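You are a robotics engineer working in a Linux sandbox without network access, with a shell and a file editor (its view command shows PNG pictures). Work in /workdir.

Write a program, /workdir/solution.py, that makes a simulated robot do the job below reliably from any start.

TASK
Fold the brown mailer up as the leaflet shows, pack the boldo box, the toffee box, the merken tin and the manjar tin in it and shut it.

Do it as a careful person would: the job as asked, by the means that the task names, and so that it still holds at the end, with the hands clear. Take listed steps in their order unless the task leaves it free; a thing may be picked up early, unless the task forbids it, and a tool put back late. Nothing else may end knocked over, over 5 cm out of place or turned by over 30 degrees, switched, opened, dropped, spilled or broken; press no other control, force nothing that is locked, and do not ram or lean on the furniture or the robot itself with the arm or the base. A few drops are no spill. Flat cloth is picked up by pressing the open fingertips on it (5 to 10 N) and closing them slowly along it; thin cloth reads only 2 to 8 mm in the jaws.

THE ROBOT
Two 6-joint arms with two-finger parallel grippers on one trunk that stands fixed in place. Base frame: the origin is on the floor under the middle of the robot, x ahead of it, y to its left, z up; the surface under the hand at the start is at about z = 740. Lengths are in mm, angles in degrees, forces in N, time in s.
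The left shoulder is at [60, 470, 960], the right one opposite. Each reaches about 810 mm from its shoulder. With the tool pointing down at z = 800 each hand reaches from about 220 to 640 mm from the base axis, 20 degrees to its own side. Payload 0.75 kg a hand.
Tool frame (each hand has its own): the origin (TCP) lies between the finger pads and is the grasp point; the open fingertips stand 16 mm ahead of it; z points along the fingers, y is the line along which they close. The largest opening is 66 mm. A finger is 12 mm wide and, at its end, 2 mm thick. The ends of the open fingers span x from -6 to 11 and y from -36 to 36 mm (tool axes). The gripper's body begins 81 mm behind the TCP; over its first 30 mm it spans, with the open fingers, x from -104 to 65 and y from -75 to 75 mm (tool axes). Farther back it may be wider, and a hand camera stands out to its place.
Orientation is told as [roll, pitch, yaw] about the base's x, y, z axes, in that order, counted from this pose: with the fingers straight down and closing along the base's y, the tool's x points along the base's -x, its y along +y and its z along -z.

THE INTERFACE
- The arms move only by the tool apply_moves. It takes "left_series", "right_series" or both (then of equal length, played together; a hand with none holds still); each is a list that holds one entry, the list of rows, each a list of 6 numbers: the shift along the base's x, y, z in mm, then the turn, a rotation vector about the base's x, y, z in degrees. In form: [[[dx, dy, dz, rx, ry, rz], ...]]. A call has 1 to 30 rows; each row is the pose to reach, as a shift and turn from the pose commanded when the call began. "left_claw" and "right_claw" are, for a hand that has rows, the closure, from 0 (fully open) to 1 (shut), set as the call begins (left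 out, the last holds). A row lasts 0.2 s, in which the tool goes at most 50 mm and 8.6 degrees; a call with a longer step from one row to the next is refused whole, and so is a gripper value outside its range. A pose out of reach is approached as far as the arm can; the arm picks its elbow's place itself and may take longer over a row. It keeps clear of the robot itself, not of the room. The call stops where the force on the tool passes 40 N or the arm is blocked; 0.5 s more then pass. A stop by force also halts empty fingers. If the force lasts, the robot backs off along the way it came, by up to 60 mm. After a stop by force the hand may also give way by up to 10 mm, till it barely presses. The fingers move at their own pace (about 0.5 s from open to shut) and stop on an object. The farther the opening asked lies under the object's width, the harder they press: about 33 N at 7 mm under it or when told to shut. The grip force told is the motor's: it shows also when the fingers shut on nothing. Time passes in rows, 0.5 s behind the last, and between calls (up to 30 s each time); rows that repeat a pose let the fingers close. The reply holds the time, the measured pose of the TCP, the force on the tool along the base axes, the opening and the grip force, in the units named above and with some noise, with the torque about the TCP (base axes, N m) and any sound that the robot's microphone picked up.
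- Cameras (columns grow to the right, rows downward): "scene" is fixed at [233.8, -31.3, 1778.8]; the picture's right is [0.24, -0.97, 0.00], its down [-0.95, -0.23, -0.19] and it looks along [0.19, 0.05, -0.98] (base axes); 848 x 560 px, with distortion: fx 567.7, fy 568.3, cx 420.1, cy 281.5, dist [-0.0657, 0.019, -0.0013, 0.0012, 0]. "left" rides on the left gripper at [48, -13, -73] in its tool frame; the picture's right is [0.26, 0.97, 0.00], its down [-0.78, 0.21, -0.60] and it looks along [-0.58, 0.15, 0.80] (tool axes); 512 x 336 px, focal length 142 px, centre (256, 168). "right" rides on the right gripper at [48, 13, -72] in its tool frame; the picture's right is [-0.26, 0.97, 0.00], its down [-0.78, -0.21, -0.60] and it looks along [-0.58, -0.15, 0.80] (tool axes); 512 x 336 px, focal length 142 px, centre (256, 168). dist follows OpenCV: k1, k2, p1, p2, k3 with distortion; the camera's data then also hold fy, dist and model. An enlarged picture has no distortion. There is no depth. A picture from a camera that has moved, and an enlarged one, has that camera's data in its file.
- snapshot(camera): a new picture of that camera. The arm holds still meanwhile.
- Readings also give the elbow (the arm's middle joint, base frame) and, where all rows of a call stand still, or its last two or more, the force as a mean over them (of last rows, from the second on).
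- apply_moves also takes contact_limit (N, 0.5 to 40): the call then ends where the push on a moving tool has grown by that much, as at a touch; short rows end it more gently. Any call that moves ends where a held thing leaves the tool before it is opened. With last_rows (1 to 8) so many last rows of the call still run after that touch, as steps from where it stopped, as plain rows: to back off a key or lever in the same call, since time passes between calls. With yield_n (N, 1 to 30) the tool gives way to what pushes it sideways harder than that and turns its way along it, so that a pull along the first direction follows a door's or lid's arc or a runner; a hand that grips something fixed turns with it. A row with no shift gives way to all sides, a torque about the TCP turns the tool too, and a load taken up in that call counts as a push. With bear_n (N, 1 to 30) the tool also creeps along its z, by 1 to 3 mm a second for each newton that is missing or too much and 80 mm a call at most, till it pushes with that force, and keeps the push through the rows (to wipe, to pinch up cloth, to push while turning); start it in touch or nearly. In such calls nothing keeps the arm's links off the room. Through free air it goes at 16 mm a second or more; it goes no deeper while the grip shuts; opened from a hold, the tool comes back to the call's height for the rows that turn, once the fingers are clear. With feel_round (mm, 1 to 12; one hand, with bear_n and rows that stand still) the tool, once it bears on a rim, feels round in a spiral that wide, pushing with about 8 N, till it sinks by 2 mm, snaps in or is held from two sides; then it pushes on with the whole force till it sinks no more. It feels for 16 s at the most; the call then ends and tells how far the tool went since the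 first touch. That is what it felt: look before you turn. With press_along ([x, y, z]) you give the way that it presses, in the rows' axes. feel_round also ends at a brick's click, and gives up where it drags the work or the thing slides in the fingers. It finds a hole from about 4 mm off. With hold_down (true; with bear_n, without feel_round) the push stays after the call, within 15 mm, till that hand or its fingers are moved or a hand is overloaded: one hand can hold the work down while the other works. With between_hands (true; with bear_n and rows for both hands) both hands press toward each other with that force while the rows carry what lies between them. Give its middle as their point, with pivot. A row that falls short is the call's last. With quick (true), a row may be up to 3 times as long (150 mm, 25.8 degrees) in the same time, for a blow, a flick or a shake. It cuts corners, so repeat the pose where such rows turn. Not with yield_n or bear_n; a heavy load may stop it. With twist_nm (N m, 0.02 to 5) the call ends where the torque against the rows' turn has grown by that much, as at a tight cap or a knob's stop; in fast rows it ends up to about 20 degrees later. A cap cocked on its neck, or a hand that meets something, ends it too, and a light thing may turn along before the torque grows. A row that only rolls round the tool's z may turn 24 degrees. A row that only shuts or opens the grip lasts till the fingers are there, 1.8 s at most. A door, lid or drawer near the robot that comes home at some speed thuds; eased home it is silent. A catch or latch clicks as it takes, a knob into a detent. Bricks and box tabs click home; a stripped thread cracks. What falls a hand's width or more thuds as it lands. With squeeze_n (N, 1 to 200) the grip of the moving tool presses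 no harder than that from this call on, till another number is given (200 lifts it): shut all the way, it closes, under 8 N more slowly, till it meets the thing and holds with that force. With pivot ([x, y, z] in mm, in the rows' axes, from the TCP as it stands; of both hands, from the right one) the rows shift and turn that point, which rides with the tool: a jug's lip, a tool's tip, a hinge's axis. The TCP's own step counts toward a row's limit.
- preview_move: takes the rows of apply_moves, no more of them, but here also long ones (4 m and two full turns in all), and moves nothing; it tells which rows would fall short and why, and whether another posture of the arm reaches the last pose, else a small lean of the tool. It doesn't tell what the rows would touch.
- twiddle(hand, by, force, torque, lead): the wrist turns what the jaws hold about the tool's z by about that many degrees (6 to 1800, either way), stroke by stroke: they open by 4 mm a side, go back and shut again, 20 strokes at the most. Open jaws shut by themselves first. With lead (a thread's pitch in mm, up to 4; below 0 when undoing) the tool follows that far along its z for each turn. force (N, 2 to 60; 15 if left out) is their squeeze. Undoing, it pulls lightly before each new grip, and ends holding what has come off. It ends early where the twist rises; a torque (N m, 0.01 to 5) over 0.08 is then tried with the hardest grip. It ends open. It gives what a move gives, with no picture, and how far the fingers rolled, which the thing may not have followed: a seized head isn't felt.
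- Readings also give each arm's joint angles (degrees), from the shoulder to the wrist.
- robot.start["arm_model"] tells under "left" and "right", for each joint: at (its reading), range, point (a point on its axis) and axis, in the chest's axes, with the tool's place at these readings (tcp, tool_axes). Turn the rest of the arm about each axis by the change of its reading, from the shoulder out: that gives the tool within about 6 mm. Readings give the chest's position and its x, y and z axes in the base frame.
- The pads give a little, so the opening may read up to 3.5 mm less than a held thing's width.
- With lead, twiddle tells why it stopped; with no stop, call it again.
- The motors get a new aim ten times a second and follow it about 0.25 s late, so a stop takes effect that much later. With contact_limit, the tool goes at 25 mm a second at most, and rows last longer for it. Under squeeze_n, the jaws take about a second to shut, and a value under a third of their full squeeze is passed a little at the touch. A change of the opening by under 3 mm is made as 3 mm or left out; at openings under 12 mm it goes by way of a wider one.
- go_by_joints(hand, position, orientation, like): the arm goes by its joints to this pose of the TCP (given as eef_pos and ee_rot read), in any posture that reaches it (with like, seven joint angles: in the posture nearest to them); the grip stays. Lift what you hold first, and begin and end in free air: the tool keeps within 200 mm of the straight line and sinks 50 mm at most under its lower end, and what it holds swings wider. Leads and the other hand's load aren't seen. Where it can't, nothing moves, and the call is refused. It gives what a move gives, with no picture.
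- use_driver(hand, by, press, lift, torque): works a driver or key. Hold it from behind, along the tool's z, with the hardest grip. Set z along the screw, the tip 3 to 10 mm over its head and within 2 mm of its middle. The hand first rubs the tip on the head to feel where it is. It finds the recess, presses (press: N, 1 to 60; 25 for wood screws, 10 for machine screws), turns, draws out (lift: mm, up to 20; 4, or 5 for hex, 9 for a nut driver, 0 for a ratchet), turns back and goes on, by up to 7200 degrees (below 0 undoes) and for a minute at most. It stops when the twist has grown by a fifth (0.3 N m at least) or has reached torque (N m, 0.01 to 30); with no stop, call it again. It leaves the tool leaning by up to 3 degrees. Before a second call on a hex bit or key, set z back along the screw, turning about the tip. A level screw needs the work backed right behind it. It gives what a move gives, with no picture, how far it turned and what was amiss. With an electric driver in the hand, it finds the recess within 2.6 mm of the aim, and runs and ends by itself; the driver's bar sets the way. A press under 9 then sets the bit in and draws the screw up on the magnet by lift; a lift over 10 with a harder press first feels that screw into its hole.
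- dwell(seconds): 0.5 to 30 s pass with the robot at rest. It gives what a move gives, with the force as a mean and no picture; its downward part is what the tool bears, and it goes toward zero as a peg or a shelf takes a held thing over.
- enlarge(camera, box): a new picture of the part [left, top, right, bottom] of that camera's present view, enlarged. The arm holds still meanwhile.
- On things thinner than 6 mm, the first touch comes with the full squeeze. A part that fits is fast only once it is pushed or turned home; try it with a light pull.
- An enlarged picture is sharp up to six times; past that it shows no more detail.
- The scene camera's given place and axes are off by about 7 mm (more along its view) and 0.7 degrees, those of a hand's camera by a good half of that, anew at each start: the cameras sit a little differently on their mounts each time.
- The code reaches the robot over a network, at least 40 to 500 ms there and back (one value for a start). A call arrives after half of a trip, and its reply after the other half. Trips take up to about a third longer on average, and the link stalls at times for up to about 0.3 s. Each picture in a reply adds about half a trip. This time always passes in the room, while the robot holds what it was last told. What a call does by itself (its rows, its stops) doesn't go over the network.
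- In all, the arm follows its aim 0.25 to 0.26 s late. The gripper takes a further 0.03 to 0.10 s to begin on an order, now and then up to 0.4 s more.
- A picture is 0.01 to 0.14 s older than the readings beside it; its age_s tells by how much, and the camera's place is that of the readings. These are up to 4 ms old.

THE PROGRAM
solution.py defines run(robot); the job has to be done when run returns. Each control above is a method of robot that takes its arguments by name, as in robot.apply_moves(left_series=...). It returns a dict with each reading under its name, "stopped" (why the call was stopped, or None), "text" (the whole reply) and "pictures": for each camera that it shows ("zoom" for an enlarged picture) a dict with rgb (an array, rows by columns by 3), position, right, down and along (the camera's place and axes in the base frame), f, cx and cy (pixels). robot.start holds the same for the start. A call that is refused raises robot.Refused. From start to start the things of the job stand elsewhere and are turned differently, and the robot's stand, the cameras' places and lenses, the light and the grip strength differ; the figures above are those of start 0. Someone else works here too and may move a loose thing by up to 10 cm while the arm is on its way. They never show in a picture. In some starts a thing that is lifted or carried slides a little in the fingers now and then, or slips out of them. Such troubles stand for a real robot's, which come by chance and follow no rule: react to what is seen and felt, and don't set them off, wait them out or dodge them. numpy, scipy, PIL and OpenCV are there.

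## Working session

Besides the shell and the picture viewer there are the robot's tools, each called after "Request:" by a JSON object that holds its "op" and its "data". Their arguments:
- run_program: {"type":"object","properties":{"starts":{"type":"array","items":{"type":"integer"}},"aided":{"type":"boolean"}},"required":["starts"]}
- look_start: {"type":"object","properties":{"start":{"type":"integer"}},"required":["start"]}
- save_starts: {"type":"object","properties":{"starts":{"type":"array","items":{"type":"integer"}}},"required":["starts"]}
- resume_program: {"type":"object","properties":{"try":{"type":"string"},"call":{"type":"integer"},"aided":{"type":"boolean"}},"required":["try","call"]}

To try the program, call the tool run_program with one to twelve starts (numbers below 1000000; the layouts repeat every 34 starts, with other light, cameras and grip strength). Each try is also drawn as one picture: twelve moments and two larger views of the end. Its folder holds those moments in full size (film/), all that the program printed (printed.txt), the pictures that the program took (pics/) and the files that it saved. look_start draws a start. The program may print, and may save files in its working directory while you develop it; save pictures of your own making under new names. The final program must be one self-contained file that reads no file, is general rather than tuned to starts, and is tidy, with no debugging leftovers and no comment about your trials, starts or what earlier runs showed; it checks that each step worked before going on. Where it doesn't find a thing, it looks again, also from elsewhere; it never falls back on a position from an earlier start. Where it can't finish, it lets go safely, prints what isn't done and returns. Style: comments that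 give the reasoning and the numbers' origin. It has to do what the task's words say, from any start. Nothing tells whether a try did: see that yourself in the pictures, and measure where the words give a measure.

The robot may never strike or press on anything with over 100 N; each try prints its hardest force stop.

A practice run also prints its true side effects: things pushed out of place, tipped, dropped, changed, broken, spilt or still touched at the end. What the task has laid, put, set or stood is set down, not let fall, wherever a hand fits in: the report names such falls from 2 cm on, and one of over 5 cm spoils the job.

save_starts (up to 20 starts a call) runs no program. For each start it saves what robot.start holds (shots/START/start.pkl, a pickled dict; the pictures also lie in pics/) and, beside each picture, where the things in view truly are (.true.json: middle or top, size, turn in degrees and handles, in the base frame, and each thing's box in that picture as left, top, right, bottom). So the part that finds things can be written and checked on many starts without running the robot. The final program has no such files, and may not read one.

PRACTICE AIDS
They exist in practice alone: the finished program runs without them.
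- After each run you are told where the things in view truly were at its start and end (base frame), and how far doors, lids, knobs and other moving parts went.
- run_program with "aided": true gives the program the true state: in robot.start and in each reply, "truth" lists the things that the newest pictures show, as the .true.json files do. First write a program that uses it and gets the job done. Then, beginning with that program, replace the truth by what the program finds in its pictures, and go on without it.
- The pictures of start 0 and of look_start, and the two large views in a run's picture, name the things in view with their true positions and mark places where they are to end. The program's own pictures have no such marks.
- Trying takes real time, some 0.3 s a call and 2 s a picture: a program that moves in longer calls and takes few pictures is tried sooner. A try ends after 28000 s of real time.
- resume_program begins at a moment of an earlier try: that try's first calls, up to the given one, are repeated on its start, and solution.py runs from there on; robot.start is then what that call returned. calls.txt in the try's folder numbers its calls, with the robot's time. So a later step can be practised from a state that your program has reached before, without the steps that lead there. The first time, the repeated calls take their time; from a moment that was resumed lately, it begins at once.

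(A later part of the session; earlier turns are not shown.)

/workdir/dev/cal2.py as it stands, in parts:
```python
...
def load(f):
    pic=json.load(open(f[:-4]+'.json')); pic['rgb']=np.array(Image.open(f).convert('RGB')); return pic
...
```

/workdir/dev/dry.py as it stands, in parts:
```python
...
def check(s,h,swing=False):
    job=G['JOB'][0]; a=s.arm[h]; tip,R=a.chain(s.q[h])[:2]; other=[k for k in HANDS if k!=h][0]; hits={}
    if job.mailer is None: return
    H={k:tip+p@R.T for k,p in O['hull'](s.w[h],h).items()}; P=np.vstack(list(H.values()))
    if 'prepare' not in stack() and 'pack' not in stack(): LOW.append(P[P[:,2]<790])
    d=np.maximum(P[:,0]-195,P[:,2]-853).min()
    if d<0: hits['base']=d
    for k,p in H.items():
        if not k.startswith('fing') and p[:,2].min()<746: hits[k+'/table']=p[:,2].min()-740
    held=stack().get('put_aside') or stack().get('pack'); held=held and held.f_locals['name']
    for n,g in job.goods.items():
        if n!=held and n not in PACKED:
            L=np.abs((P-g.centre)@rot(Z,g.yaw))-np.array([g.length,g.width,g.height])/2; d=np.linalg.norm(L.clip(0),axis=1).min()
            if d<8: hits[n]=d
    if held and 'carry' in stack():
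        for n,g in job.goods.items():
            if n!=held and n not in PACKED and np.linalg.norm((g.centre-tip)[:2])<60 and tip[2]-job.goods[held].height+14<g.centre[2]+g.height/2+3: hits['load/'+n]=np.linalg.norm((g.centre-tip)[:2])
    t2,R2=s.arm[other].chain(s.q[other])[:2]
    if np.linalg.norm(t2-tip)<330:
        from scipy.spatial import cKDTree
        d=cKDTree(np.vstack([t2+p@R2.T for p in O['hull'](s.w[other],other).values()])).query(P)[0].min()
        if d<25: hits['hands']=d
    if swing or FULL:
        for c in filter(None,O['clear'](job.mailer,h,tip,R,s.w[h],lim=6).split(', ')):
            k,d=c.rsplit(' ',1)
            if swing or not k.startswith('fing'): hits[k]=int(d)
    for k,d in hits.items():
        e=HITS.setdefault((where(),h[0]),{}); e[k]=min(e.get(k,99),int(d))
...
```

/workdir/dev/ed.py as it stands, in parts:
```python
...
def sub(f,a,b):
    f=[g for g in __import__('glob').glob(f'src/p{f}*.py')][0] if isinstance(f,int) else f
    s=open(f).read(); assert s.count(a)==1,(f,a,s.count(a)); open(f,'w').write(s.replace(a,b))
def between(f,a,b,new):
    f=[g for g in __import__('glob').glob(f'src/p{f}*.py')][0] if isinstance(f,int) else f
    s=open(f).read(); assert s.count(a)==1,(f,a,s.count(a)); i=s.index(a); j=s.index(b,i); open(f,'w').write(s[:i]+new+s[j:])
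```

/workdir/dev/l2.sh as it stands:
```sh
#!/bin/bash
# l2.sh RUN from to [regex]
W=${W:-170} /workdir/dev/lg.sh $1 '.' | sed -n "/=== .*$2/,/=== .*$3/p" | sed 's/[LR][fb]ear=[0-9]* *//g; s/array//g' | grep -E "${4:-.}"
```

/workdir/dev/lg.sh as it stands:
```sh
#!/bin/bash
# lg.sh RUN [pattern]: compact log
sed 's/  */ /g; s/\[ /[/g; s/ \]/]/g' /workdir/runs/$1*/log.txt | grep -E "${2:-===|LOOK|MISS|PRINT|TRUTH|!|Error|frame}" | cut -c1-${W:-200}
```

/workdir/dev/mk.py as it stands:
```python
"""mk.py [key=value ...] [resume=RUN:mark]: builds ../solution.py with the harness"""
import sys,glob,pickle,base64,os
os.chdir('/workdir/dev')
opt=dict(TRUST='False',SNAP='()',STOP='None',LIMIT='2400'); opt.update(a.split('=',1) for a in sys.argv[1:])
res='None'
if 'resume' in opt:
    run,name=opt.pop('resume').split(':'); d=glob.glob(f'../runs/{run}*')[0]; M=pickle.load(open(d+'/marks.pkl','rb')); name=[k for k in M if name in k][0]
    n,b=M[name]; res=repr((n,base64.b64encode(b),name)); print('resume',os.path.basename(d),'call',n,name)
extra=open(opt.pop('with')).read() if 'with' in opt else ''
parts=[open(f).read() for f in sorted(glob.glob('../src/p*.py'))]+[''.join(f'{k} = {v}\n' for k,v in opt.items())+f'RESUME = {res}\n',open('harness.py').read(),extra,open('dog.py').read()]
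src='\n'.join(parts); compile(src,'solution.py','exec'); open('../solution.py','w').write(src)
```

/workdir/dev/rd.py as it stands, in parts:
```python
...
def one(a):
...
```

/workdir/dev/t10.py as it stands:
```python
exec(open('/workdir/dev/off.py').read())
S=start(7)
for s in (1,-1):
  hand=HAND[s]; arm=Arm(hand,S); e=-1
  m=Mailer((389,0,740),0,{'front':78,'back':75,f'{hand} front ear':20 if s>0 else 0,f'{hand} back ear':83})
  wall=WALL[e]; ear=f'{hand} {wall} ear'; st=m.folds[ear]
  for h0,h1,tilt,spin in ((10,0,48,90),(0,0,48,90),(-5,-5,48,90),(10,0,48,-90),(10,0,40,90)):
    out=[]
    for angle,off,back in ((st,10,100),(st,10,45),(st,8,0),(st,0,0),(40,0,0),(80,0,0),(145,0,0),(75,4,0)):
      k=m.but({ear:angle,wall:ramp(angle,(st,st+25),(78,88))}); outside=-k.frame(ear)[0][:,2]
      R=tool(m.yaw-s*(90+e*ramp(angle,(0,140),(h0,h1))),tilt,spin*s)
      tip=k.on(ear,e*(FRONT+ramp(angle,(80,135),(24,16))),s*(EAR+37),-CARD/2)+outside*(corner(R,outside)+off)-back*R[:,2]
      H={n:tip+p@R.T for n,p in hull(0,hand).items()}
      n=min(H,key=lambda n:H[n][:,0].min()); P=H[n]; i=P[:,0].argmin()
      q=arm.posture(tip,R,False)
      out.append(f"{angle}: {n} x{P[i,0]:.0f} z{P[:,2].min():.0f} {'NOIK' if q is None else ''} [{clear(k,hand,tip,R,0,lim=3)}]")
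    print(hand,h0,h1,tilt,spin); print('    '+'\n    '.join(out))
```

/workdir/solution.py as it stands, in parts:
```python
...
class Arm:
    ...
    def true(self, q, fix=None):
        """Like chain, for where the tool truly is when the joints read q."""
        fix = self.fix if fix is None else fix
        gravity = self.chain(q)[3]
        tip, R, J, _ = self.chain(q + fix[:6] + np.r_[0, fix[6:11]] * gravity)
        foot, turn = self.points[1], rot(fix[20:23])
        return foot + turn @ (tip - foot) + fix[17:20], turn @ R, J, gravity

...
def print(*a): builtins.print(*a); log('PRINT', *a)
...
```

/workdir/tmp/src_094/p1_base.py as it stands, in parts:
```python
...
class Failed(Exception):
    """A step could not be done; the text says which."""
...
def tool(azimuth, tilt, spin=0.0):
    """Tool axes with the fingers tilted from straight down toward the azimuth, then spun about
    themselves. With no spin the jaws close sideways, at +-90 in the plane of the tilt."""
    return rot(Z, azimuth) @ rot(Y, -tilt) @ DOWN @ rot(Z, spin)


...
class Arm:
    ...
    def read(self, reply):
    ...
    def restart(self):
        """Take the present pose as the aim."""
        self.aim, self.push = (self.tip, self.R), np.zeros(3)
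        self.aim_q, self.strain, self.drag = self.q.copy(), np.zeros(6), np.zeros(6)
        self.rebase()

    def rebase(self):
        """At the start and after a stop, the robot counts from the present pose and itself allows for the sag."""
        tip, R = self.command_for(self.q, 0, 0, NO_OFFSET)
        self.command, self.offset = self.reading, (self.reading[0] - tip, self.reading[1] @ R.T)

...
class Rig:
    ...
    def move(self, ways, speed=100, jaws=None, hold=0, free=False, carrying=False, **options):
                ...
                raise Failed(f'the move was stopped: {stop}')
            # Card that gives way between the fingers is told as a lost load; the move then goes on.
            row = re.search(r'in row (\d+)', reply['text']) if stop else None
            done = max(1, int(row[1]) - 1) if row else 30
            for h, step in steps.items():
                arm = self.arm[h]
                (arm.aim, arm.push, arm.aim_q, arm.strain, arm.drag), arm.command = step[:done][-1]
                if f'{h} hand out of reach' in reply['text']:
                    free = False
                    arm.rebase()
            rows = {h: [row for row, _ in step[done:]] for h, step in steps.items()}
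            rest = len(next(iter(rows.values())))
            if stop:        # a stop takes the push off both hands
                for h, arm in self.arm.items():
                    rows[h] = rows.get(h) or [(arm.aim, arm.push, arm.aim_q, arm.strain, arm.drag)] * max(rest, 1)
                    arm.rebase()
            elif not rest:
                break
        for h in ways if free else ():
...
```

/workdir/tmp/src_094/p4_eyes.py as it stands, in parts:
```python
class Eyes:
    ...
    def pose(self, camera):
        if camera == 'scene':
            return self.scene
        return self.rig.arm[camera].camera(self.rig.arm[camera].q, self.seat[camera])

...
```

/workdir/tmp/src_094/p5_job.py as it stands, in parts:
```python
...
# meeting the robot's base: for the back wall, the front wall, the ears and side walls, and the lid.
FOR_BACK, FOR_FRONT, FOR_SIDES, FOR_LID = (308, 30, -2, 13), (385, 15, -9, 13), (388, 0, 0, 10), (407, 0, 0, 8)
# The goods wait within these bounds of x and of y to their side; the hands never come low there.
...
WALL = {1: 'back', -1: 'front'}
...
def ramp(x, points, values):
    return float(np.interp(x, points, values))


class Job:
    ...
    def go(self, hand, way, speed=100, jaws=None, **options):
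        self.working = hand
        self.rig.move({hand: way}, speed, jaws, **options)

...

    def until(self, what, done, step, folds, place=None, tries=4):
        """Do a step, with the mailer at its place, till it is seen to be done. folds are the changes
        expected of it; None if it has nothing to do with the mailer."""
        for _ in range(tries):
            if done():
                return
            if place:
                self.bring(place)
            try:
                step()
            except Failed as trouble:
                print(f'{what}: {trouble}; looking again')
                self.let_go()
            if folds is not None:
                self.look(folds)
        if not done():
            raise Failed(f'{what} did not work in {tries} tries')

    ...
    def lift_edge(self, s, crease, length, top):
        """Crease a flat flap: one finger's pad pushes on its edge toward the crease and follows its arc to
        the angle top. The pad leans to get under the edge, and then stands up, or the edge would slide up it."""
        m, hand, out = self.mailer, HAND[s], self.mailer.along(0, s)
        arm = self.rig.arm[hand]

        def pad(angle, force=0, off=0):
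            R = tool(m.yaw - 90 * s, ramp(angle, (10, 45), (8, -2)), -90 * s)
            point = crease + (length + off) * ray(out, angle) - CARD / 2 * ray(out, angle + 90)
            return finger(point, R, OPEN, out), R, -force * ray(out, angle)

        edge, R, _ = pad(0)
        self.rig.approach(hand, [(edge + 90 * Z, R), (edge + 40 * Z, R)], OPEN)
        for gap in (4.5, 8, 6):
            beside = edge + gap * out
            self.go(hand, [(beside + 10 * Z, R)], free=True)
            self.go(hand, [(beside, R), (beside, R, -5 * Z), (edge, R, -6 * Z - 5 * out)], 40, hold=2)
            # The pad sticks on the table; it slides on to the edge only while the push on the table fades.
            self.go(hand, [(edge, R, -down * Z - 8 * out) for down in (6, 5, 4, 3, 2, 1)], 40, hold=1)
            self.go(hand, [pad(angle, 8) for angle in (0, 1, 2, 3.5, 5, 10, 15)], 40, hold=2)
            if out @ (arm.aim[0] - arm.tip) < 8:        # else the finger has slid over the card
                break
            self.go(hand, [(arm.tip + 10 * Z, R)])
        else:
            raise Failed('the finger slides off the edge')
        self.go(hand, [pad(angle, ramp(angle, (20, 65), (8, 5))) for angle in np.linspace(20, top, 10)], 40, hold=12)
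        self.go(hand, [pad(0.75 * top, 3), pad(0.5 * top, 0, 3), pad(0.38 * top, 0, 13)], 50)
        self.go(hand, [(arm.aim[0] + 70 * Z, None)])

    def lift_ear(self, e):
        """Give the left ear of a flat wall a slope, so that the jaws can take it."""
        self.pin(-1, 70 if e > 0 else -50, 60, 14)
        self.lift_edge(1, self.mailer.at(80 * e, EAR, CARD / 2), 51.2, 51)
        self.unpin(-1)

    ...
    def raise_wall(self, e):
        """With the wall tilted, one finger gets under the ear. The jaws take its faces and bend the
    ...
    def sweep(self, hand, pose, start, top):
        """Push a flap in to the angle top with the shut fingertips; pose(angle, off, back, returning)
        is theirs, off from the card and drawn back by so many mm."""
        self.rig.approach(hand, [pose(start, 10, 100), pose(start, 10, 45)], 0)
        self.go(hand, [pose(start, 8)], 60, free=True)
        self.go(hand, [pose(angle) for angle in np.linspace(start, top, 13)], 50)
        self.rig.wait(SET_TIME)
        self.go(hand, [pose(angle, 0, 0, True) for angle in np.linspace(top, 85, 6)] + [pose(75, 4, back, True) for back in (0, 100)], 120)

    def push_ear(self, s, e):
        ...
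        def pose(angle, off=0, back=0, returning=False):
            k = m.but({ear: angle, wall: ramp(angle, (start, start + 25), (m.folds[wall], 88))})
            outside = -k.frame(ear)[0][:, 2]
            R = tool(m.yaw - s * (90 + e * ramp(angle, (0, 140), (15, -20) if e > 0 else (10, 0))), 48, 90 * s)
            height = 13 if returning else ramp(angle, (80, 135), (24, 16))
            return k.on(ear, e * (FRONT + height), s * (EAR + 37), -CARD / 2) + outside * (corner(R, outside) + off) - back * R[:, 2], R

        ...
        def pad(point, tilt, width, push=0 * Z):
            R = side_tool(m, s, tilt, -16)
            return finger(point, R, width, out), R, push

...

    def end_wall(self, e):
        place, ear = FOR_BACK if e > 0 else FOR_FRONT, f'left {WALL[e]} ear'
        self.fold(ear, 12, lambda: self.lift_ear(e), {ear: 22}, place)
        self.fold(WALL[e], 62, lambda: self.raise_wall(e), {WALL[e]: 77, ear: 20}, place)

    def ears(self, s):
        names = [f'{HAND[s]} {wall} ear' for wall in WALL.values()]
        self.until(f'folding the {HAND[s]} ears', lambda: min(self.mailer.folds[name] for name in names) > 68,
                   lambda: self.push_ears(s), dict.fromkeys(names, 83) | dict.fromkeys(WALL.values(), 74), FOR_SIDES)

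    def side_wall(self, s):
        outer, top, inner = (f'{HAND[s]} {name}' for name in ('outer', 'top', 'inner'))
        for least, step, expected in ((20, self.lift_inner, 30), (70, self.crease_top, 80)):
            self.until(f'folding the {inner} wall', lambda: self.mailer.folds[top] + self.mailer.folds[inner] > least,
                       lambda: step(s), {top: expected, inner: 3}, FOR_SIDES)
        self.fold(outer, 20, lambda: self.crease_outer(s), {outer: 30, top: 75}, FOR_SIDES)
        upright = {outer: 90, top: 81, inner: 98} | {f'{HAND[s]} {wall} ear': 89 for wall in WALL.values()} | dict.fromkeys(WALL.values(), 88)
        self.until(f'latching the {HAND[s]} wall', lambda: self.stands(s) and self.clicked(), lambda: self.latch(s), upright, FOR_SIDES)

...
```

```bash
cd /workdir/dev; sed -i 's/for h0,h1,tilt,spin in .*/for h0,h1,tilt,spin in ((10,0,48,-90),(18,0,48,-90)):/; s/lim=3)/lim=30)/; s/(75,4,0)):/(110,0,0),(75,4,0),(75,4,100)):/' t10.py; timeout 200 python3 t10.py | sed 's/fing.\/table [0-9]*,* *//g; s/fing.\/[a-z]* front ear/E/g; s/fing.\/front/f/g' | cut -c1-210
```

```text
left 10 0 48 -90
    20: cube x238 z887  []
    20: cube x244 z850  []
    20: cube x251 z821  [E 8, E 2, rail/table 27]
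    20: cube x258 z822  [E -0, E -4, rail/table 28]
    40: cube x277 z823  [E 1, E 0, rail/table 29]
    80: cube x299 z823  [f 28, E 1, fing+/left back ear 23, f 26, E 0, fing-/left back ear 23, rail/table 29]
    145: cube x297 z815  [f 6, E 1, fing+/left back ear 19, f 4, E -1, fing-/left back ear 19, rail/table 21, d405/left wing 9]
    110: cube x302 z819  [f 21, E 1, fing+/left back ear 17, f 17, E -0, fing-/left back ear 18, rail/table 25, d405/left wing 20]
    75: cube x296 z823  [E 5, fing+/left back ear 28, f 29, E 4, fing-/left back ear 27, rail/table 29]
    75: cube x290 z890  []
left 18 0 48 -90
    20: cube x221 z887  []
    20: cube x232 z850  []
    20: cube x243 z821  [E 9, E 4, rail/table 27]
    20: cube x250 z822  [E 1, E -3, rail/table 28]
    40: cube x270 z823  [E 1, E 0, rail/table 29]
    80: cube x294 z823  [f 27, E 1, fing+/left back ear 23, f 24, E 0, fing-/left back ear 23, rail/table 29]
    145: cube x297 z815  [f 6, E 1, fing+/left back ear 19, f 4, E -1, fing-/left back ear 19, rail/table 21, d405/left wing 9]
    110: cube x300 z819  [f 20, E 1, fing+/left back ear 18, f 16, E -0, fing-/left back ear 18, rail/table 25, d405/left wing 24]
    75: cube x291 z823  [f 30, E 5, fing+/left back ear 27, f 28, E 4, fing-/left back ear 27, rail/table 29]
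    75: cube x281 z890  []
right 10 0 48 -90
    0: cube x220 z884  []
    0: cube x227 z847  [E 24, E 25]
    0: cube x235 z818  [E -1, E 2, rail/table 24]
    0: cube x243 z819  [E -9, E -4, rail/table 25]
    40: cube x277 z822  [E 0, E 1, rail/table 28]
    80: cube x299 z823  [f 26, E 0, fing+/right back ear 23, f 28, E 1, fing-/right back ear 23, rail/table 29]
    145: cube x297 z815  [f 4, E -1, fing+/right back ear 19, f 6, E 1, fing-/right back ear 19, rail/table 21, d405/right wing 9]
    110: cube x302 z819  [f 17, E -0, fing+/right back ear 18, f 21, E 1, fing-/right back ear 17, rail/table 25, d405/right wing 20]
    75: cube x296 z823  [f 29, E 4, fing+/right back ear 27, E 5, fing-/right back ear 28, rail/table 29]
    75: cube x290 z890  []
right 18 0 48 -90
    0: wrist x200 z905  []
    0: wrist x213 z868  [E 27, E 27]
    0: wrist x225 z838  [E -0, E 5, rail/table 24]
    0: wrist x233 z840  [E -8, E -3, rail/table 25]
    40: cube x271 z822  [E 0, E 1, rail/table 28]
    80: cube x294 z823  [f 24, E 0, fing+/right back ear 23, f 27, E 1, fing-/right back ear 23, rail/table 29]
    145: cube x297 z815  [f 4, E -1, fing+/right back ear 19, f 6, E 1, fing-/right back ear 19, rail/table 21, d405/right wing 9]
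    110: cube x300 z819  [f 16, E -0, fing+/right back ear 18, f 20, E 1, fing-/right back ear 18, rail/table 25, d405/right wing 24]
    75: cube x291 z823  [f 28, E 4, fing+/right back ear 27, f 30, E 5, fing-/right back ear 27, rail/table 29]
    75: cube x281 z890  []
```

```bash
cd /workdir/dev; cat > /tmp/e1.py <<'E'
exec(open('/workdir/dev/ed.py').read())
sub(5,"(385, 15, -9, 13), (388, 0, 0, 10)","(385, 15, -9, 13), (390, 0, 0, 9)")
sub(5,"""        self.go(hand, [pad(angle, ramp(angle, (20, 65), (8, 5))) for angle in np.linspace(20, top, 10)], 40, hold=12)
""","""        # No more push than the pad's friction (0.8) needs: of two creases, it would buckle the nearer one.
        self.go(hand, [pad(angle, ramp(angle, (15, 30, 50), (8, 4.5, 3))) for angle in np.linspace(20, top, 10)], 40, hold=12)
""")
sub(5,"pad(0.75 * top, 3)","pad(0.75 * top, 2)")
sub(5,"[pose(start, 10, 100), pose(start, 10, 45)], 0)\n        self.go(hand, [pose(start, 8)], 60, free=True)","[pose(start, 12, 100), pose(start, 12, 45)], 0)\n        self.go(hand, [pose(start, 11)], 60, free=True)")
sub(5,"""            R = tool(m.yaw - s * (90 + e * ramp(angle, (0, 140), (15, -20) if e > 0 else (10, 0))), 48, 90 * s)
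""","""            skew = ramp(angle, (0, 140), (15, -20)) if e > 0 else 0      # in front, the camera is near the robot's base
            R = tool(m.yaw - s * (90 + skew), 48, 90 * s)
""")
sub(1,"""                    free = False
                    arm.rebase()
""","""                    if np.linalg.norm(arm.tip - arm.aim[0]) > 40:
                        arm.restart()
                        raise Failed(f'the {h} hand was kept from its way')
                    free = False
                    arm.rebase()
""")
sub(5,'''    def until(self, what, done, step, folds, place=None, tries=4):
        """Do a step, with the mailer at its place, till it is seen to be done. folds are the changes
        expected of it; None if it has nothing to do with the mailer."""
        for _ in range(tries):
            if done():
                return
            if place:
''','''    def until(self, what, done, step, folds, place=None, first=None, tries=4):
        """Do a step, with the mailer at its place, till it is seen to be done. folds are the changes
        expected of it; None if it has nothing to do with the mailer. first sees to what each try needs."""
        for _ in range(tries):
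            if done():
                return
            if first:
                first()
            if place:
''')
between(5,"    def end_wall(self, e):","    def ears(self, s):",'''    def end_wall(self, e):
        place, wall, ear = FOR_BACK if e > 0 else FOR_FRONT, WALL[e], f'left {WALL[e]} ear'

        def slope():
            self.until(f'lifting the {ear}', lambda: self.mailer.folds[ear] > 12 or self.mailer.folds[wall] > 15,
                       lambda: self.lift_ear(e), {ear: 22}, place)

        self.until(f'raising the {wall} wall', lambda: self.mailer.folds[wall] > 62, lambda: self.raise_wall(e), {wall: 77, ear: 20}, place, slope)

''')
sub(5,'''        for least, step, expected in ((20, self.lift_inner, 30), (70, self.crease_top, 80)):
            self.until(f'folding the {inner} wall', lambda: self.mailer.folds[top] + self.mailer.folds[inner] > least,
                       lambda: step(s), {top: expected, inner: 3}, FOR_SIDES)
''','''
        def bend(least, step, expected, first=None):
            self.until(f'folding the {inner} wall', lambda: self.mailer.folds[top] + self.mailer.folds[inner] > least,
                       lambda: step(s), {top: expected, inner: 3}, FOR_SIDES, first)

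        bend(70, self.crease_top, 80, lambda: bend(13, self.lift_inner, 22))       # at 13 degrees the edge is 14 mm up
''')
E
python3 /tmp/e1.py && cat ed.py && python3 mk.py TRUST=True SNAP="('shut','lift_edge')" LIMIT=4000 && timeout 500 python3 dry.py 7
```

```text
import os; os.chdir('/workdir')
def sub(f,a,b):
    f=[g for g in __import__('glob').glob(f'src/p{f}*.py')][0] if isinstance(f,int) else f
    s=open(f).read(); assert s.count(a)==1,(f,a,s.count(a)); open(f,'w').write(s.replace(a,b))
def between(f,a,b,new):
    f=[g for g in __import__('glob').glob(f'src/p{f}*.py')][0] if isinstance(f,int) else f
    s=open(f).read(); assert s.count(a)==1,(f,a,s.count(a)); i=s.index(a); j=s.index(b,i); open(f,'w').write(s[:i]+new+s[j:])
The mailer is folded, packed and shut.
7 {'swing': 289, 'snapshot': 39, 'enlarge': 90, 'move': 323, 'dwell': 17} rows 2003
   raise_wall/tilt_wall:1315 l {'base': -3, 'rail/table': 4}
   raise_wall/tilt_wall:1319 l {'base': -3}
   end_wall/raise_wall:1347 l {'base': -3, 'rail/table': -2}
   end_wall/raise_wall:1339 l {'base': 0}
   end_wall/raise_wall:1349 l {'rail/table': -2}
   bend_tuck:1556 l {'base': -7}
```

```bash
cd /workdir; sed -n '1315p;1319p;1339p;1347p;1556p' solution.py; python3 - <<'E'
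import json,glob,os
out=[]
for k in range(34):
    f=f'/workdir/shots/{k}/pics/000_scene.true.json'
    if os.path.exists(f):
        T={t['name']:t for t in json.load(open(f))['things']}
        t=T.get('brown mailer')
        if t: out.append((k,round(t['centre'][0]),round(t['centre'][1]),round(t['yaw']+90)))
print(out)
E
cd dev; cat > /tmp/p.py <<'E'
import re
s=open('/workdir/dev/dry.py').read()
s=s.replace("""    if d<0: hits['base']=d
""","""    if d<8:
        i=np.maximum(P[:,0]-195,P[:,2]-853).argmin(); hits['base']=d; hits['base x']=P[i,0]; hits['base z']=P[i,2]
""")
open('/workdir/dev/dry.py','w').write(s)
E
python3 /tmp/p.py; timeout 500 python3 dry.py 7
```

```text
        self.go('left', [pose(roll, 10) for roll in np.r_[0:10:2.5, np.linspace(10, top, 5)]], 60)
        self.go('left', [pose(roll, 10) for roll in np.linspace(top, rest, 5)], 60)
        self.rig.approach('left', [pose(70, 0, 110), pose(55, 0, 70)], OPEN, e > 0)
        self.go('left', [pose(angle, 6) for angle in np.linspace(57, 141, 13)], 60)
        self.go('left', [pose(lid, 105 - lid * 54 / 42, 10) for lid in np.linspace(m.folds['lid'], 42, 10)], 50)
[(0, 347, 40, -36), (1, 333, -65, 9), (2, 288, 151, -17), (3, 301, 95, -19), (4, 304, -147, -28), (5, 282, 135, -18), (6, 270, 22, 13), (7, 309, -96, 3), (8, 260, 106, -19), (9, 271, 31, 10), (10, 362, -86, 30), (11, 384, 99, 23), (12, 243, -43, -23), (13, 327, 55, -13), (14, 333, 17, -14), (15, 344, 85, -15), (16, 326, 84, -18), (17, 323, 120, -22), (18, 291, 43, -13), (19, 359, -94, 30), (20, 313, 2, 0), (21, 313, 46, 26), (22, 362, 36, 18), (23, 358, -11, -6), (24, 285, 55, -5), (25, 284, -40, -6), (26, 357, -134, -26), (27, 233, 42, 2), (28, 332, 84, 11), (29, 333, 8, -28), (30, 276, -87, -17), (31, 244, -64, -1), (32, 283, 16, 4), (33,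 335, 77, 11)]
The mailer is folded, packed and shut.
7 {'swing': 289, 'snapshot': 39, 'enlarge': 90, 'move': 323, 'dwell': 17} rows 2003
   raise_wall/tilt_wall:1315 l {'base': -3, 'base x': 99, 'base z': 99, 'rail/table': 4}
   raise_wall/tilt_wall:1319 l {'base': -3, 'base x': 99, 'base z': 99}
   end_wall/raise_wall:1347 l {'base': -3, 'base x': 99, 'base z': 99, 'rail/table': -2}
   end_wall/raise_wall:1349 l {'base': 7, 'base x': 99, 'base z': 99, 'rail/table': -2}
   end_wall/raise_wall:1339 l {'base': 0, 'base x': 99, 'base z': 99}
   end_wall/raise_wall:1340 l {'base': 0, 'base x': 99, 'base z': 99}
   end_wall/raise_wall:1341 l {'base': 6, 'base x': 99, 'base z': 99}
   push_ear/sweep:1359 r {'base': 5, 'base x': 99, 'base z': 99}
   bend_tuck:1556 l {'base': -7, 'base x': 99, 'base z': 99}
```

```bash
cd /workdir/dev; sed -i "s/hits\['base'\]=d; hits\['base x'\]=P\[i,0\]; hits\['base z'\]=P\[i,2\]/hits['base']=d; hits['base x']=P[i,0]-195; hits['base z']=P[i,2]-853/" dry.py;  timeout 500 python3 dry.py 7; grep -h "LOOK true" ../runs/094*/log.txt | grep -E " b=7[0-9] *$|b=7[0-9] [LR]" | head -0; for d in ../runs/094*; do W=120 ./l2.sh $(basename $d) 'the back wall' 'the front wall' 'LOOK true' | head -2 | cut -c1-60 | paste -sd' ';  W=120 ./l2.sh $(basename $d) 'the tuck' 'shutting' 'LOOK true' | cut -c1-90; done
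```

```text
The mailer is folded, packed and shut.
7 {'swing': 289, 'snapshot': 39, 'enlarge': 90, 'move': 323, 'dwell': 17} rows 2003
   raise_wall/tilt_wall:1315 l {'base': -3, 'base x': -6, 'base z': -3, 'rail/table': 4}
   raise_wall/tilt_wall:1319 l {'base': -3, 'base x': -6, 'base z': -3}
   end_wall/raise_wall:1347 l {'base': -3, 'base x': -6, 'base z': -3, 'rail/table': -2}
   end_wall/raise_wall:1349 l {'base': 7, 'base x': 7, 'base z': 3, 'rail/table': -2}
   end_wall/raise_wall:1339 l {'base': 0, 'base x': 0, 'base z': 0}
   end_wall/raise_wall:1340 l {'base': 0, 'base x': 0, 'base z': -29}
   end_wall/raise_wall:1341 l {'base': 6, 'base x': 6, 'base z': -40}
   push_ear/sweep:1359 r {'base': 5, 'base x': 5, 'base z': -2}
   bend_tuck:1556 l {'base': -7, 'base x': -41, 'base z': -7}
[200] LOOK true tilt 0 [315.8 31.5] -0.2  [227] LOOK true tilt 0 [317.3 31.8] -0.9 lid=-2 
[799] LOOK true tilt 0 [412.6 -3.6] 2.0 f=89 b=92 lid=23 tuck=52 Lout=90 Ltop=84 Lin=95 Lw
[231] LOOK true tilt 0 [309.8 38.7] -4.1 lid=-2 [258] LOOK true tilt 0 [310.3 38.8] -4.4 
[230] LOOK true tilt 0 [309.6 30.2] -2.7  [257] LOOK true tilt 0 [310.1 29.9] -2.9 
[834] LOOK true tilt 0 [413.4 -0.3] 2.4 f=89 b=91 lid=22 tuck=52 Lout=90 Ltop=85 Lin=95 Lw
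[292] LOOK true tilt 0 [310.7 31.3] -3.1  [319] LOOK true tilt 0 [310.9 29.2] -3.7 lid=-2 
[227] LOOK true tilt 0 [311.1 27.7] 0.4 b=3 lid=-5  [247] LOOK true tilt 0 [310.1 26.2] 2.3 b=25 
[802] LOOK true tilt 0 [400.9 -1.7] 0.7 f=89 b=91 lid=22 tuck=53 Lout=90 Ltop=86 Lin=94 Lw
[241] LOOK true tilt 0 [307.5 31.8] -2.6 lid=-2  [261] LOOK true tilt 0 [307.9 31.7] -0.5 b=25 
[835] LOOK true tilt 0 [406.8 2.2] -0.1 f=89 b=91 lid=24 tuck=53 Lout=90 Ltop=85 Lin=94 Lw
[202] LOOK true tilt 0 [315.4 22.9] -3.1 b=2 lid=-3  [229] LOOK true tilt 0 [317.8 23.9] -4.0 
[232] LOOK true tilt 0 [310.3 33.4] -2.0 lid=-2  [252] LOOK true tilt 0 [309.3 31.8] -0.1 b=26 
[829] LOOK true tilt 0 [407. 2.9] 0.9 f=89 b=91 lid=25 tuck=51 Lout=90 Ltop=83 Lin=96 Lwin
[208] LOOK true tilt 0 [316.1 31.8] -1.7  [235] LOOK true tilt 0 [317.5 32.4] -2.3 
[818] LOOK true tilt 0 [407.4 -4.2] 0.1 f=89 b=91 lid=24 tuck=51 Lout=90 Ltop=83 Lin=96 Lw
[221] LOOK true tilt 0 [312.2 30.6] -4.6  [241] LOOK true tilt 0 [311.8 29.5] -3.0 b=26 
[795] LOOK true tilt 0 [404.7 -2.6] 1.2 f=91 b=91 lid=22 tuck=53 Lout=90 Ltop=84 Lin=96 Lw
[240] LOOK true tilt 0 [306.4 28.4] -0.2  [260] LOOK true tilt 0 [305.4 28.1] 1.1 b=25 
[832] LOOK true tilt 0 [411.5 -3.9] 0.7 f=89 b=91 lid=24 tuck=53 Lout=90 Ltop=83 Lin=97 Lw
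[221] LOOK true tilt 0 [313.8 22.3] -2.4  [243] LOOK true tilt 0 [313. 22.5] -0.6 b=26 
[938] LOOK true tilt 0 [409. 1.2] 0.9 f=90 b=91 lid=24 tuck=52 Lout=90 Ltop=88 Lin=92 Lwin
```

```bash
cd /workdir; cp -r src tmp/src_095; grep -n "^TRUST\|^SNAP\|^STOP\|^LIMIT\|^RESUME" solution.py
```

```text
1692:TRUST = True
1693:SNAP = ('shut','lift_edge')
1694:STOP = None
1695:LIMIT = 4000
1696:RESUME = None
```

Request:
{"op": "run_program", "data": {"starts": [1,2,3,8,12,17,19,26,30,31,32,34], "aided": true}}

```text
start 1: the program ran to its end; ended at 1888 s after 934 calls; force stops 0; side effects: none; picture: runs/095_start1/film.png
truly, at the start (base frame, mm): brown mailer middle [333.0, -65.0, 741.0], turned -81.0 degrees; boldo box middle [368.0, 284.0, 755.0], turned -32.0 degrees; brown mailer inside top [337.0, -65.0, 743.0], turned -81.0 degrees; toffee box middle [501.0, 174.0, 751.0], turned -113.0 degrees; merken tin middle [282.0, -374.0, 755.0], turned 11.0 degrees; manjar tin middle [609.0, -241.0, 755.0], turned -136.0 degrees; brown mailer right inner wall middle [365.0, -261.0, 741.0], turned to 0.0 degrees (shut 90.0, open 0.0); brown mailer right wall top middle [360.0, -229.0, 741.0], turned to 0.0 degrees (shut 90.0, open 0.0); brown mailer right back ear middle [436.0, -175.0, 741.0], turned to 0.0 degrees (shut 90.0, open 0.0); brown mailer right outer wall middle [354.0, -197.0, 741.0], turned to -0.0 degrees (shut 90.0, open 0.0); brown mailer right lid wing middle [520.0, -150.0, 741.0], turned to 0.0 degrees (shut 90.0, open 0.0); brown mailer left outer wall middle [311.0, 66.0, 741.0], turned to -0.0 degrees (shut 90.0, open 0.0); brown mailer left wall top middle [306.0, 98.0, 741.0], turned to 0.0 degrees (shut 90.0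, open 0.0); brown mailer right front ear middle [269.0, -202.0, 741.0], turned to -0.0 degrees (shut 90.0, open 0.0); brown mailer left back ear middle [396.0, 72.0, 741.0], turned to 0.0 degrees (shut 90.0, open 0.0); brown mailer left inner wall middle [300.0, 130.0, 741.0], turned to 0.0 degrees (shut 90.0, open 0.0)
truly, at the end (base frame, mm): brown mailer middle [396.0, -2.0, 741.0], turned -87.0 degrees; boldo box middle [403.0, 17.0, 758.0], turned -175.0 degrees; brown mailer right wall top middle [401.0, -102.0, 801.0], turned to 82.8 degrees (shut 90.0, open 0.0); brown mailer left wall top middle [391.0, 98.0, 801.0], turned to 82.4 degrees (shut 90.0, open 0.0); brown mailer right lid wing middle [401.0, -94.0, 776.0], turned to 89.0 degrees (shut 90.0, open 0.0); brown mailer right outer wall middle [401.0, -105.0, 771.0], turned to 89.6 degrees (shut 90.0, open 0.0); brown mailer left lid wing middle [392.0, 90.0, 777.0], turned to 90.7 degrees (shut 90.0, open 0.0); brown mailer left outer wall middle [391.0, 101.0, 771.0], turned to 89.6 degrees (shut 90.0, open 0.0); brown mailer right front ear middle [369.0, -104.0, 770.0], turned to 89.5 degrees (shut 90.0, open 0.0); brown mailer right inner wall middle [401.0, -98.0, 772.0], turned to 96.5 degrees (shut 90.0, open 0.0); brown mailer left inner wall middle [391.0, 94.0, 772.0], turned to 96.8 degrees (shut 90.0, open 0.0); brown mailer left front ear middle [359.0, 96.0, 770.0], turned to 89.5 degrees (shut 90.0, open 0.0); brown mailer lid middle [396.0, -2.0, 798.0], turned to 91.1 degrees (shut 90.0, open 0.0); brown mailer front wall middle [339.0, -5.0, 771.0], turned to 89.1 degrees (shut 90.0, open 0.0); brown mailer tuck flap middle [342.0, -5.0, 770.0], turned to 88.5 degrees (shut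 90.0, open 0.0); brown mailer back wall middle [452.0, 1.0, 771.0], turned to 91.3 degrees (shut 90.0, open 0.0)
truly, parts that move: brown mailer right inner wall turns from 90 (shut) to 0 (open) degrees: 0 at the start, -1.1 to 107.8 on the way, 96.5 at the end; brown mailer right wall top turns from 90 (shut) to 0 (open) degrees: 0 at the start, -0.4 to 139.4 on the way, 82.8 at the end; brown mailer right back ear turns from 90 (shut) to 0 (open) degrees: 0 at the start, -1.2 to 134 on the way, 89.5 at the end; brown mailer right outer wall turns from 90 (shut) to 0 (open) degrees: -0 at the start, -0 to 89.9 on the way, 89.6 at the end; brown mailer right lid wing turns from 90 (shut) to 0 (open) degrees: 0 at the start, 0 to 148.7 on the way, 89 at the end; brown mailer left outer wall turns from 90 (shut) to 0 (open) degrees: -0 at the start, -0.7 to 90.2 on the way, 89.6 at the end; brown mailer left wall top turns from 90 (shut) to 0 (open) degrees: 0 at the start, -0.4 to 120.9 on the way, 82.4 at the end; brown mailer right front ear turns from 90 (shut) to 0 (open) degrees: -0 at the start, -1.3 to 131.6 on the way, 89.5 at the end
The mailer is folded, packed and shut.

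start 2: the program ran to its end; ended at 1745 s after 863 calls; force stops 0; side effects: none; picture: runs/095_start2/film.png
truly, at the start (base frame, mm): brown mailer middle [288.0, 151.0, 741.0], turned -107.0 degrees; boldo box middle [510.0, 290.0, 755.0], turned -14.0 degrees; brown mailer inside top [292.0, 150.0, 743.0], turned -107.0 degrees; toffee box middle [547.0, 485.0, 751.0], turned -101.0 degrees; merken tin middle [442.0, -199.0, 755.0], turned 106.0 degrees; manjar tin middle [521.0, -90.0, 755.0], turned -78.0 degrees; brown mailer left inner wall middle [347.0, 340.0, 741.0], turned to 0.0 degrees (shut 90.0, open 0.0); brown mailer left wall top middle [337.0, 309.0, 741.0], turned to 0.0 degrees (shut 90.0, open 0.0); brown mailer left outer wall middle [327.0, 278.0, 741.0], turned to -0.0 degrees (shut 90.0, open 0.0); brown mailer left back ear middle [406.0, 245.0, 741.0], turned to 0.0 degrees (shut 90.0, open 0.0); brown mailer right inner wall middle [229.0, -38.0, 741.0], turned to 0.0 degrees (shut 90.0, open 0.0); brown mailer right wall top middle [239.0, -8.0, 741.0], turned to 0.0 degrees (shut 90.0, open 0.0); brown mailer right back ear middle [332.0, 6.0, 741.0], turned to 0.0 degrees (shut 90.0, open 0.0); brown mailer right outer wall middle [248.0, 24.0, 741.0], turned to -0.0 degrees (shut 90.0, open 0.0); brown mailer left front ear middle [244.0, 295.0, 741.0], turned to -0.0 degrees (shut 90.0, open 0.0); brown mailer left lid wing middle [485.0, 208.0, 741.0], turned to 0.0 degrees (shut 90.0, open 0.0)
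truly, at the end (base frame, mm): brown mailer middle [402.0, 5.0, 741.0], turned -89.0 degrees; boldo box middle [403.0, 24.0, 758.0], turned -178.0 degrees; brown mailer left wall top middle [399.0, 105.0, 801.0], turned to 84.2 degrees (shut 90.0, open 0.0); brown mailer right wall top middle [404.0, -95.0, 801.0], turned to 82.9 degrees (shut 90.0, open 0.0); brown mailer left lid wing middle [400.0, 96.0, 777.0], turned to 91.8 degrees (shut 90.0, open 0.0); brown mailer left outer wall middle [399.0, 109.0, 771.0], turned to 89.6 degrees (shut 90.0, open 0.0); brown mailer left inner wall middle [399.0, 101.0, 772.0], turned to 95.1 degrees (shut 90.0, open 0.0); brown mailer left front ear middle [367.0, 104.0, 770.0], turned to 89.5 degrees (shut 90.0, open 0.0); brown mailer right outer wall middle [404.0, -98.0, 771.0], turned to 89.6 degrees (shut 90.0, open 0.0); brown mailer right lid wing middle [404.0, -86.0, 776.0], turned to 91.5 degrees (shut 90.0, open 0.0); brown mailer right front ear middle [372.0, -96.0, 770.0], turned to 89.5 degrees (shut 90.0, open 0.0); brown mailer right inner wall middle [404.0, -91.0, 772.0], turned to 96.3 degrees (shut 90.0, open 0.0); brown mailer lid middle [402.0, 5.0, 798.0], turned to 91.1 degrees (shut 90.0, open 0.0); brown mailer front wall middle [345.0, 4.0, 771.0], turned to 89.1 degrees (shut 90.0, open 0.0); brown mailer tuck flap middle [348.0, 4.0, 770.0], turned to 88.4 degrees (shut 90.0, open 0.0); brown mailer back wall middle [457.0, 6.0, 771.0], turned to 91.3 degrees (shut 90.0, open 0.0)
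truly, parts that move: brown mailer left inner wall turns from 90 (shut) to 0 (open) degrees: 0 at the start, -1.7 to 107.2 on the way, 95.1 at the end; brown mailer left wall top turns from 90 (shut) to 0 (open) degrees: 0 at the start, -0.3 to 121.8 on the way, 84.2 at the end; brown mailer left outer wall turns from 90 (shut) to 0 (open) degrees: -0 at the start, -0.6 to 90.4 on the way, 89.6 at the end; brown mailer left back ear turns from 90 (shut) to 0 (open) degrees: 0 at the start, -0.9 to 137.7 on the way, 89.5 at the end; brown mailer right inner wall turns from 90 (shut) to 0 (open) degrees: 0 at the start, 0 to 102.2 on the way, 96.3 at the end; brown mailer right wall top turns from 90 (shut) to 0 (open) degrees: 0 at the start, -0.3 to 137.3 on the way, 82.9 at the end; brown mailer right back ear turns from 90 (shut) to 0 (open) degrees: 0 at the start, -1.2 to 137.9 on the way, 89.5 at the end; brown mailer right outer wall turns from 90 (shut) to 0 (open) degrees: -0 at the start, -0 to 89.8 on the way, 89.6 at the end
The mailer is folded, packed and shut.

start 3: the program ran to its end; ended at 1866 s after 877 calls; force stops 0; side effects: none; picture: runs/095_start3/film.png
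truly, at the start (base frame, mm): brown mailer middle [301.0, 95.0, 741.0], turned -109.0 degrees; boldo box middle [537.0, 434.0, 755.0], turned 104.0 degrees; brown mailer inside top [304.0, 94.0, 743.0], turned -109.0 degrees; toffee box middle [406.0, 459.0, 751.0], turned 166.0 degrees; merken tin middle [555.0, -187.0, 755.0], turned 100.0 degrees; manjar tin middle [338.0, -149.0, 755.0], turned 102.0 degrees; brown mailer right back ear middle [339.0, -51.0, 741.0], turned to 0.0 degrees (shut 90.0, open 0.0); brown mailer back wall middle [382.0, 66.0, 741.0], turned to -0.0 degrees (shut 90.0, open 0.0); brown mailer right outer wall middle [257.0, -31.0, 741.0], turned to -0.0 degrees (shut 90.0, open 0.0); brown mailer right lid wing middle [425.0, -69.0, 741.0], turned to 0.0 degrees (shut 90.0, open 0.0); brown mailer right wall top middle [246.0, -62.0, 741.0], turned to 0.0 degrees (shut 90.0, open 0.0); brown mailer lid middle [462.0, 38.0, 741.0], turned to -0.0 degrees (shut 90.0, open 0.0); brown mailer right inner wall middle [235.0, -92.0, 741.0], turned to 0.0 degrees (shut 90.0, open 0.0); brown mailer left inner wall middle [366.0, 282.0, 741.0], turned to 0.0 degrees (shut 90.0, open 0.0); brown mailer left wall top middle [356.0, 251.0, 741.0], turned to 0.0 degrees (shut 90.0, open 0.0); brown mailer right front ear middle [179.0, 5.0, 741.0], turned to -0.0 degrees (shut 90.0, open 0.0)
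truly, at the end (base frame, mm): brown mailer middle [398.0, 6.0, 741.0], turned -85.0 degrees; boldo box middle [398.0, 22.0, 758.0], turned 5.0 degrees; manjar tin middle [427.0, -37.0, 758.0], turned 136.0 degrees; brown mailer left wall top middle [388.0, 106.0, 801.0], turned to 84.5 degrees (shut 90.0, open 0.0); brown mailer right wall top middle [408.0, -94.0, 801.0], turned to 82.0 degrees (shut 90.0, open 0.0); brown mailer left lid wing middle [390.0, 98.0, 777.0], turned to 89.0 degrees (shut 90.0, open 0.0); brown mailer left outer wall middle [388.0, 109.0, 771.0], turned to 89.6 degrees (shut 90.0, open 0.0); brown mailer left inner wall middle [389.0, 102.0, 772.0], turned to 94.7 degrees (shut 90.0, open 0.0); brown mailer left front ear middle [357.0, 102.0, 770.0], turned to 89.5 degrees (shut 90.0, open 0.0); brown mailer right front ear middle [376.0, -97.0, 770.0], turned to 89.5 degrees (shut 90.0, open 0.0); brown mailer right lid wing middle [407.0, -85.0, 776.0], turned to 91.2 degrees (shut 90.0, open 0.0); brown mailer right outer wall middle [408.0, -97.0, 771.0], turned to 89.6 degrees (shut 90.0, open 0.0); brown mailer right inner wall middle [407.0, -90.0, 772.0], turned to 97.3 degrees (shut 90.0, open 0.0); brown mailer lid middle [398.0, 6.0, 798.0], turned to 91.1 degrees (shut 90.0, open 0.0); brown mailer back wall middle [454.0, 11.0, 771.0], turned to 91.3 degrees (shut 90.0, open 0.0); brown mailer front wall middle [341.0, 0.0, 771.0], turned to 89.1 degrees (shut 90.0, open 0.0)
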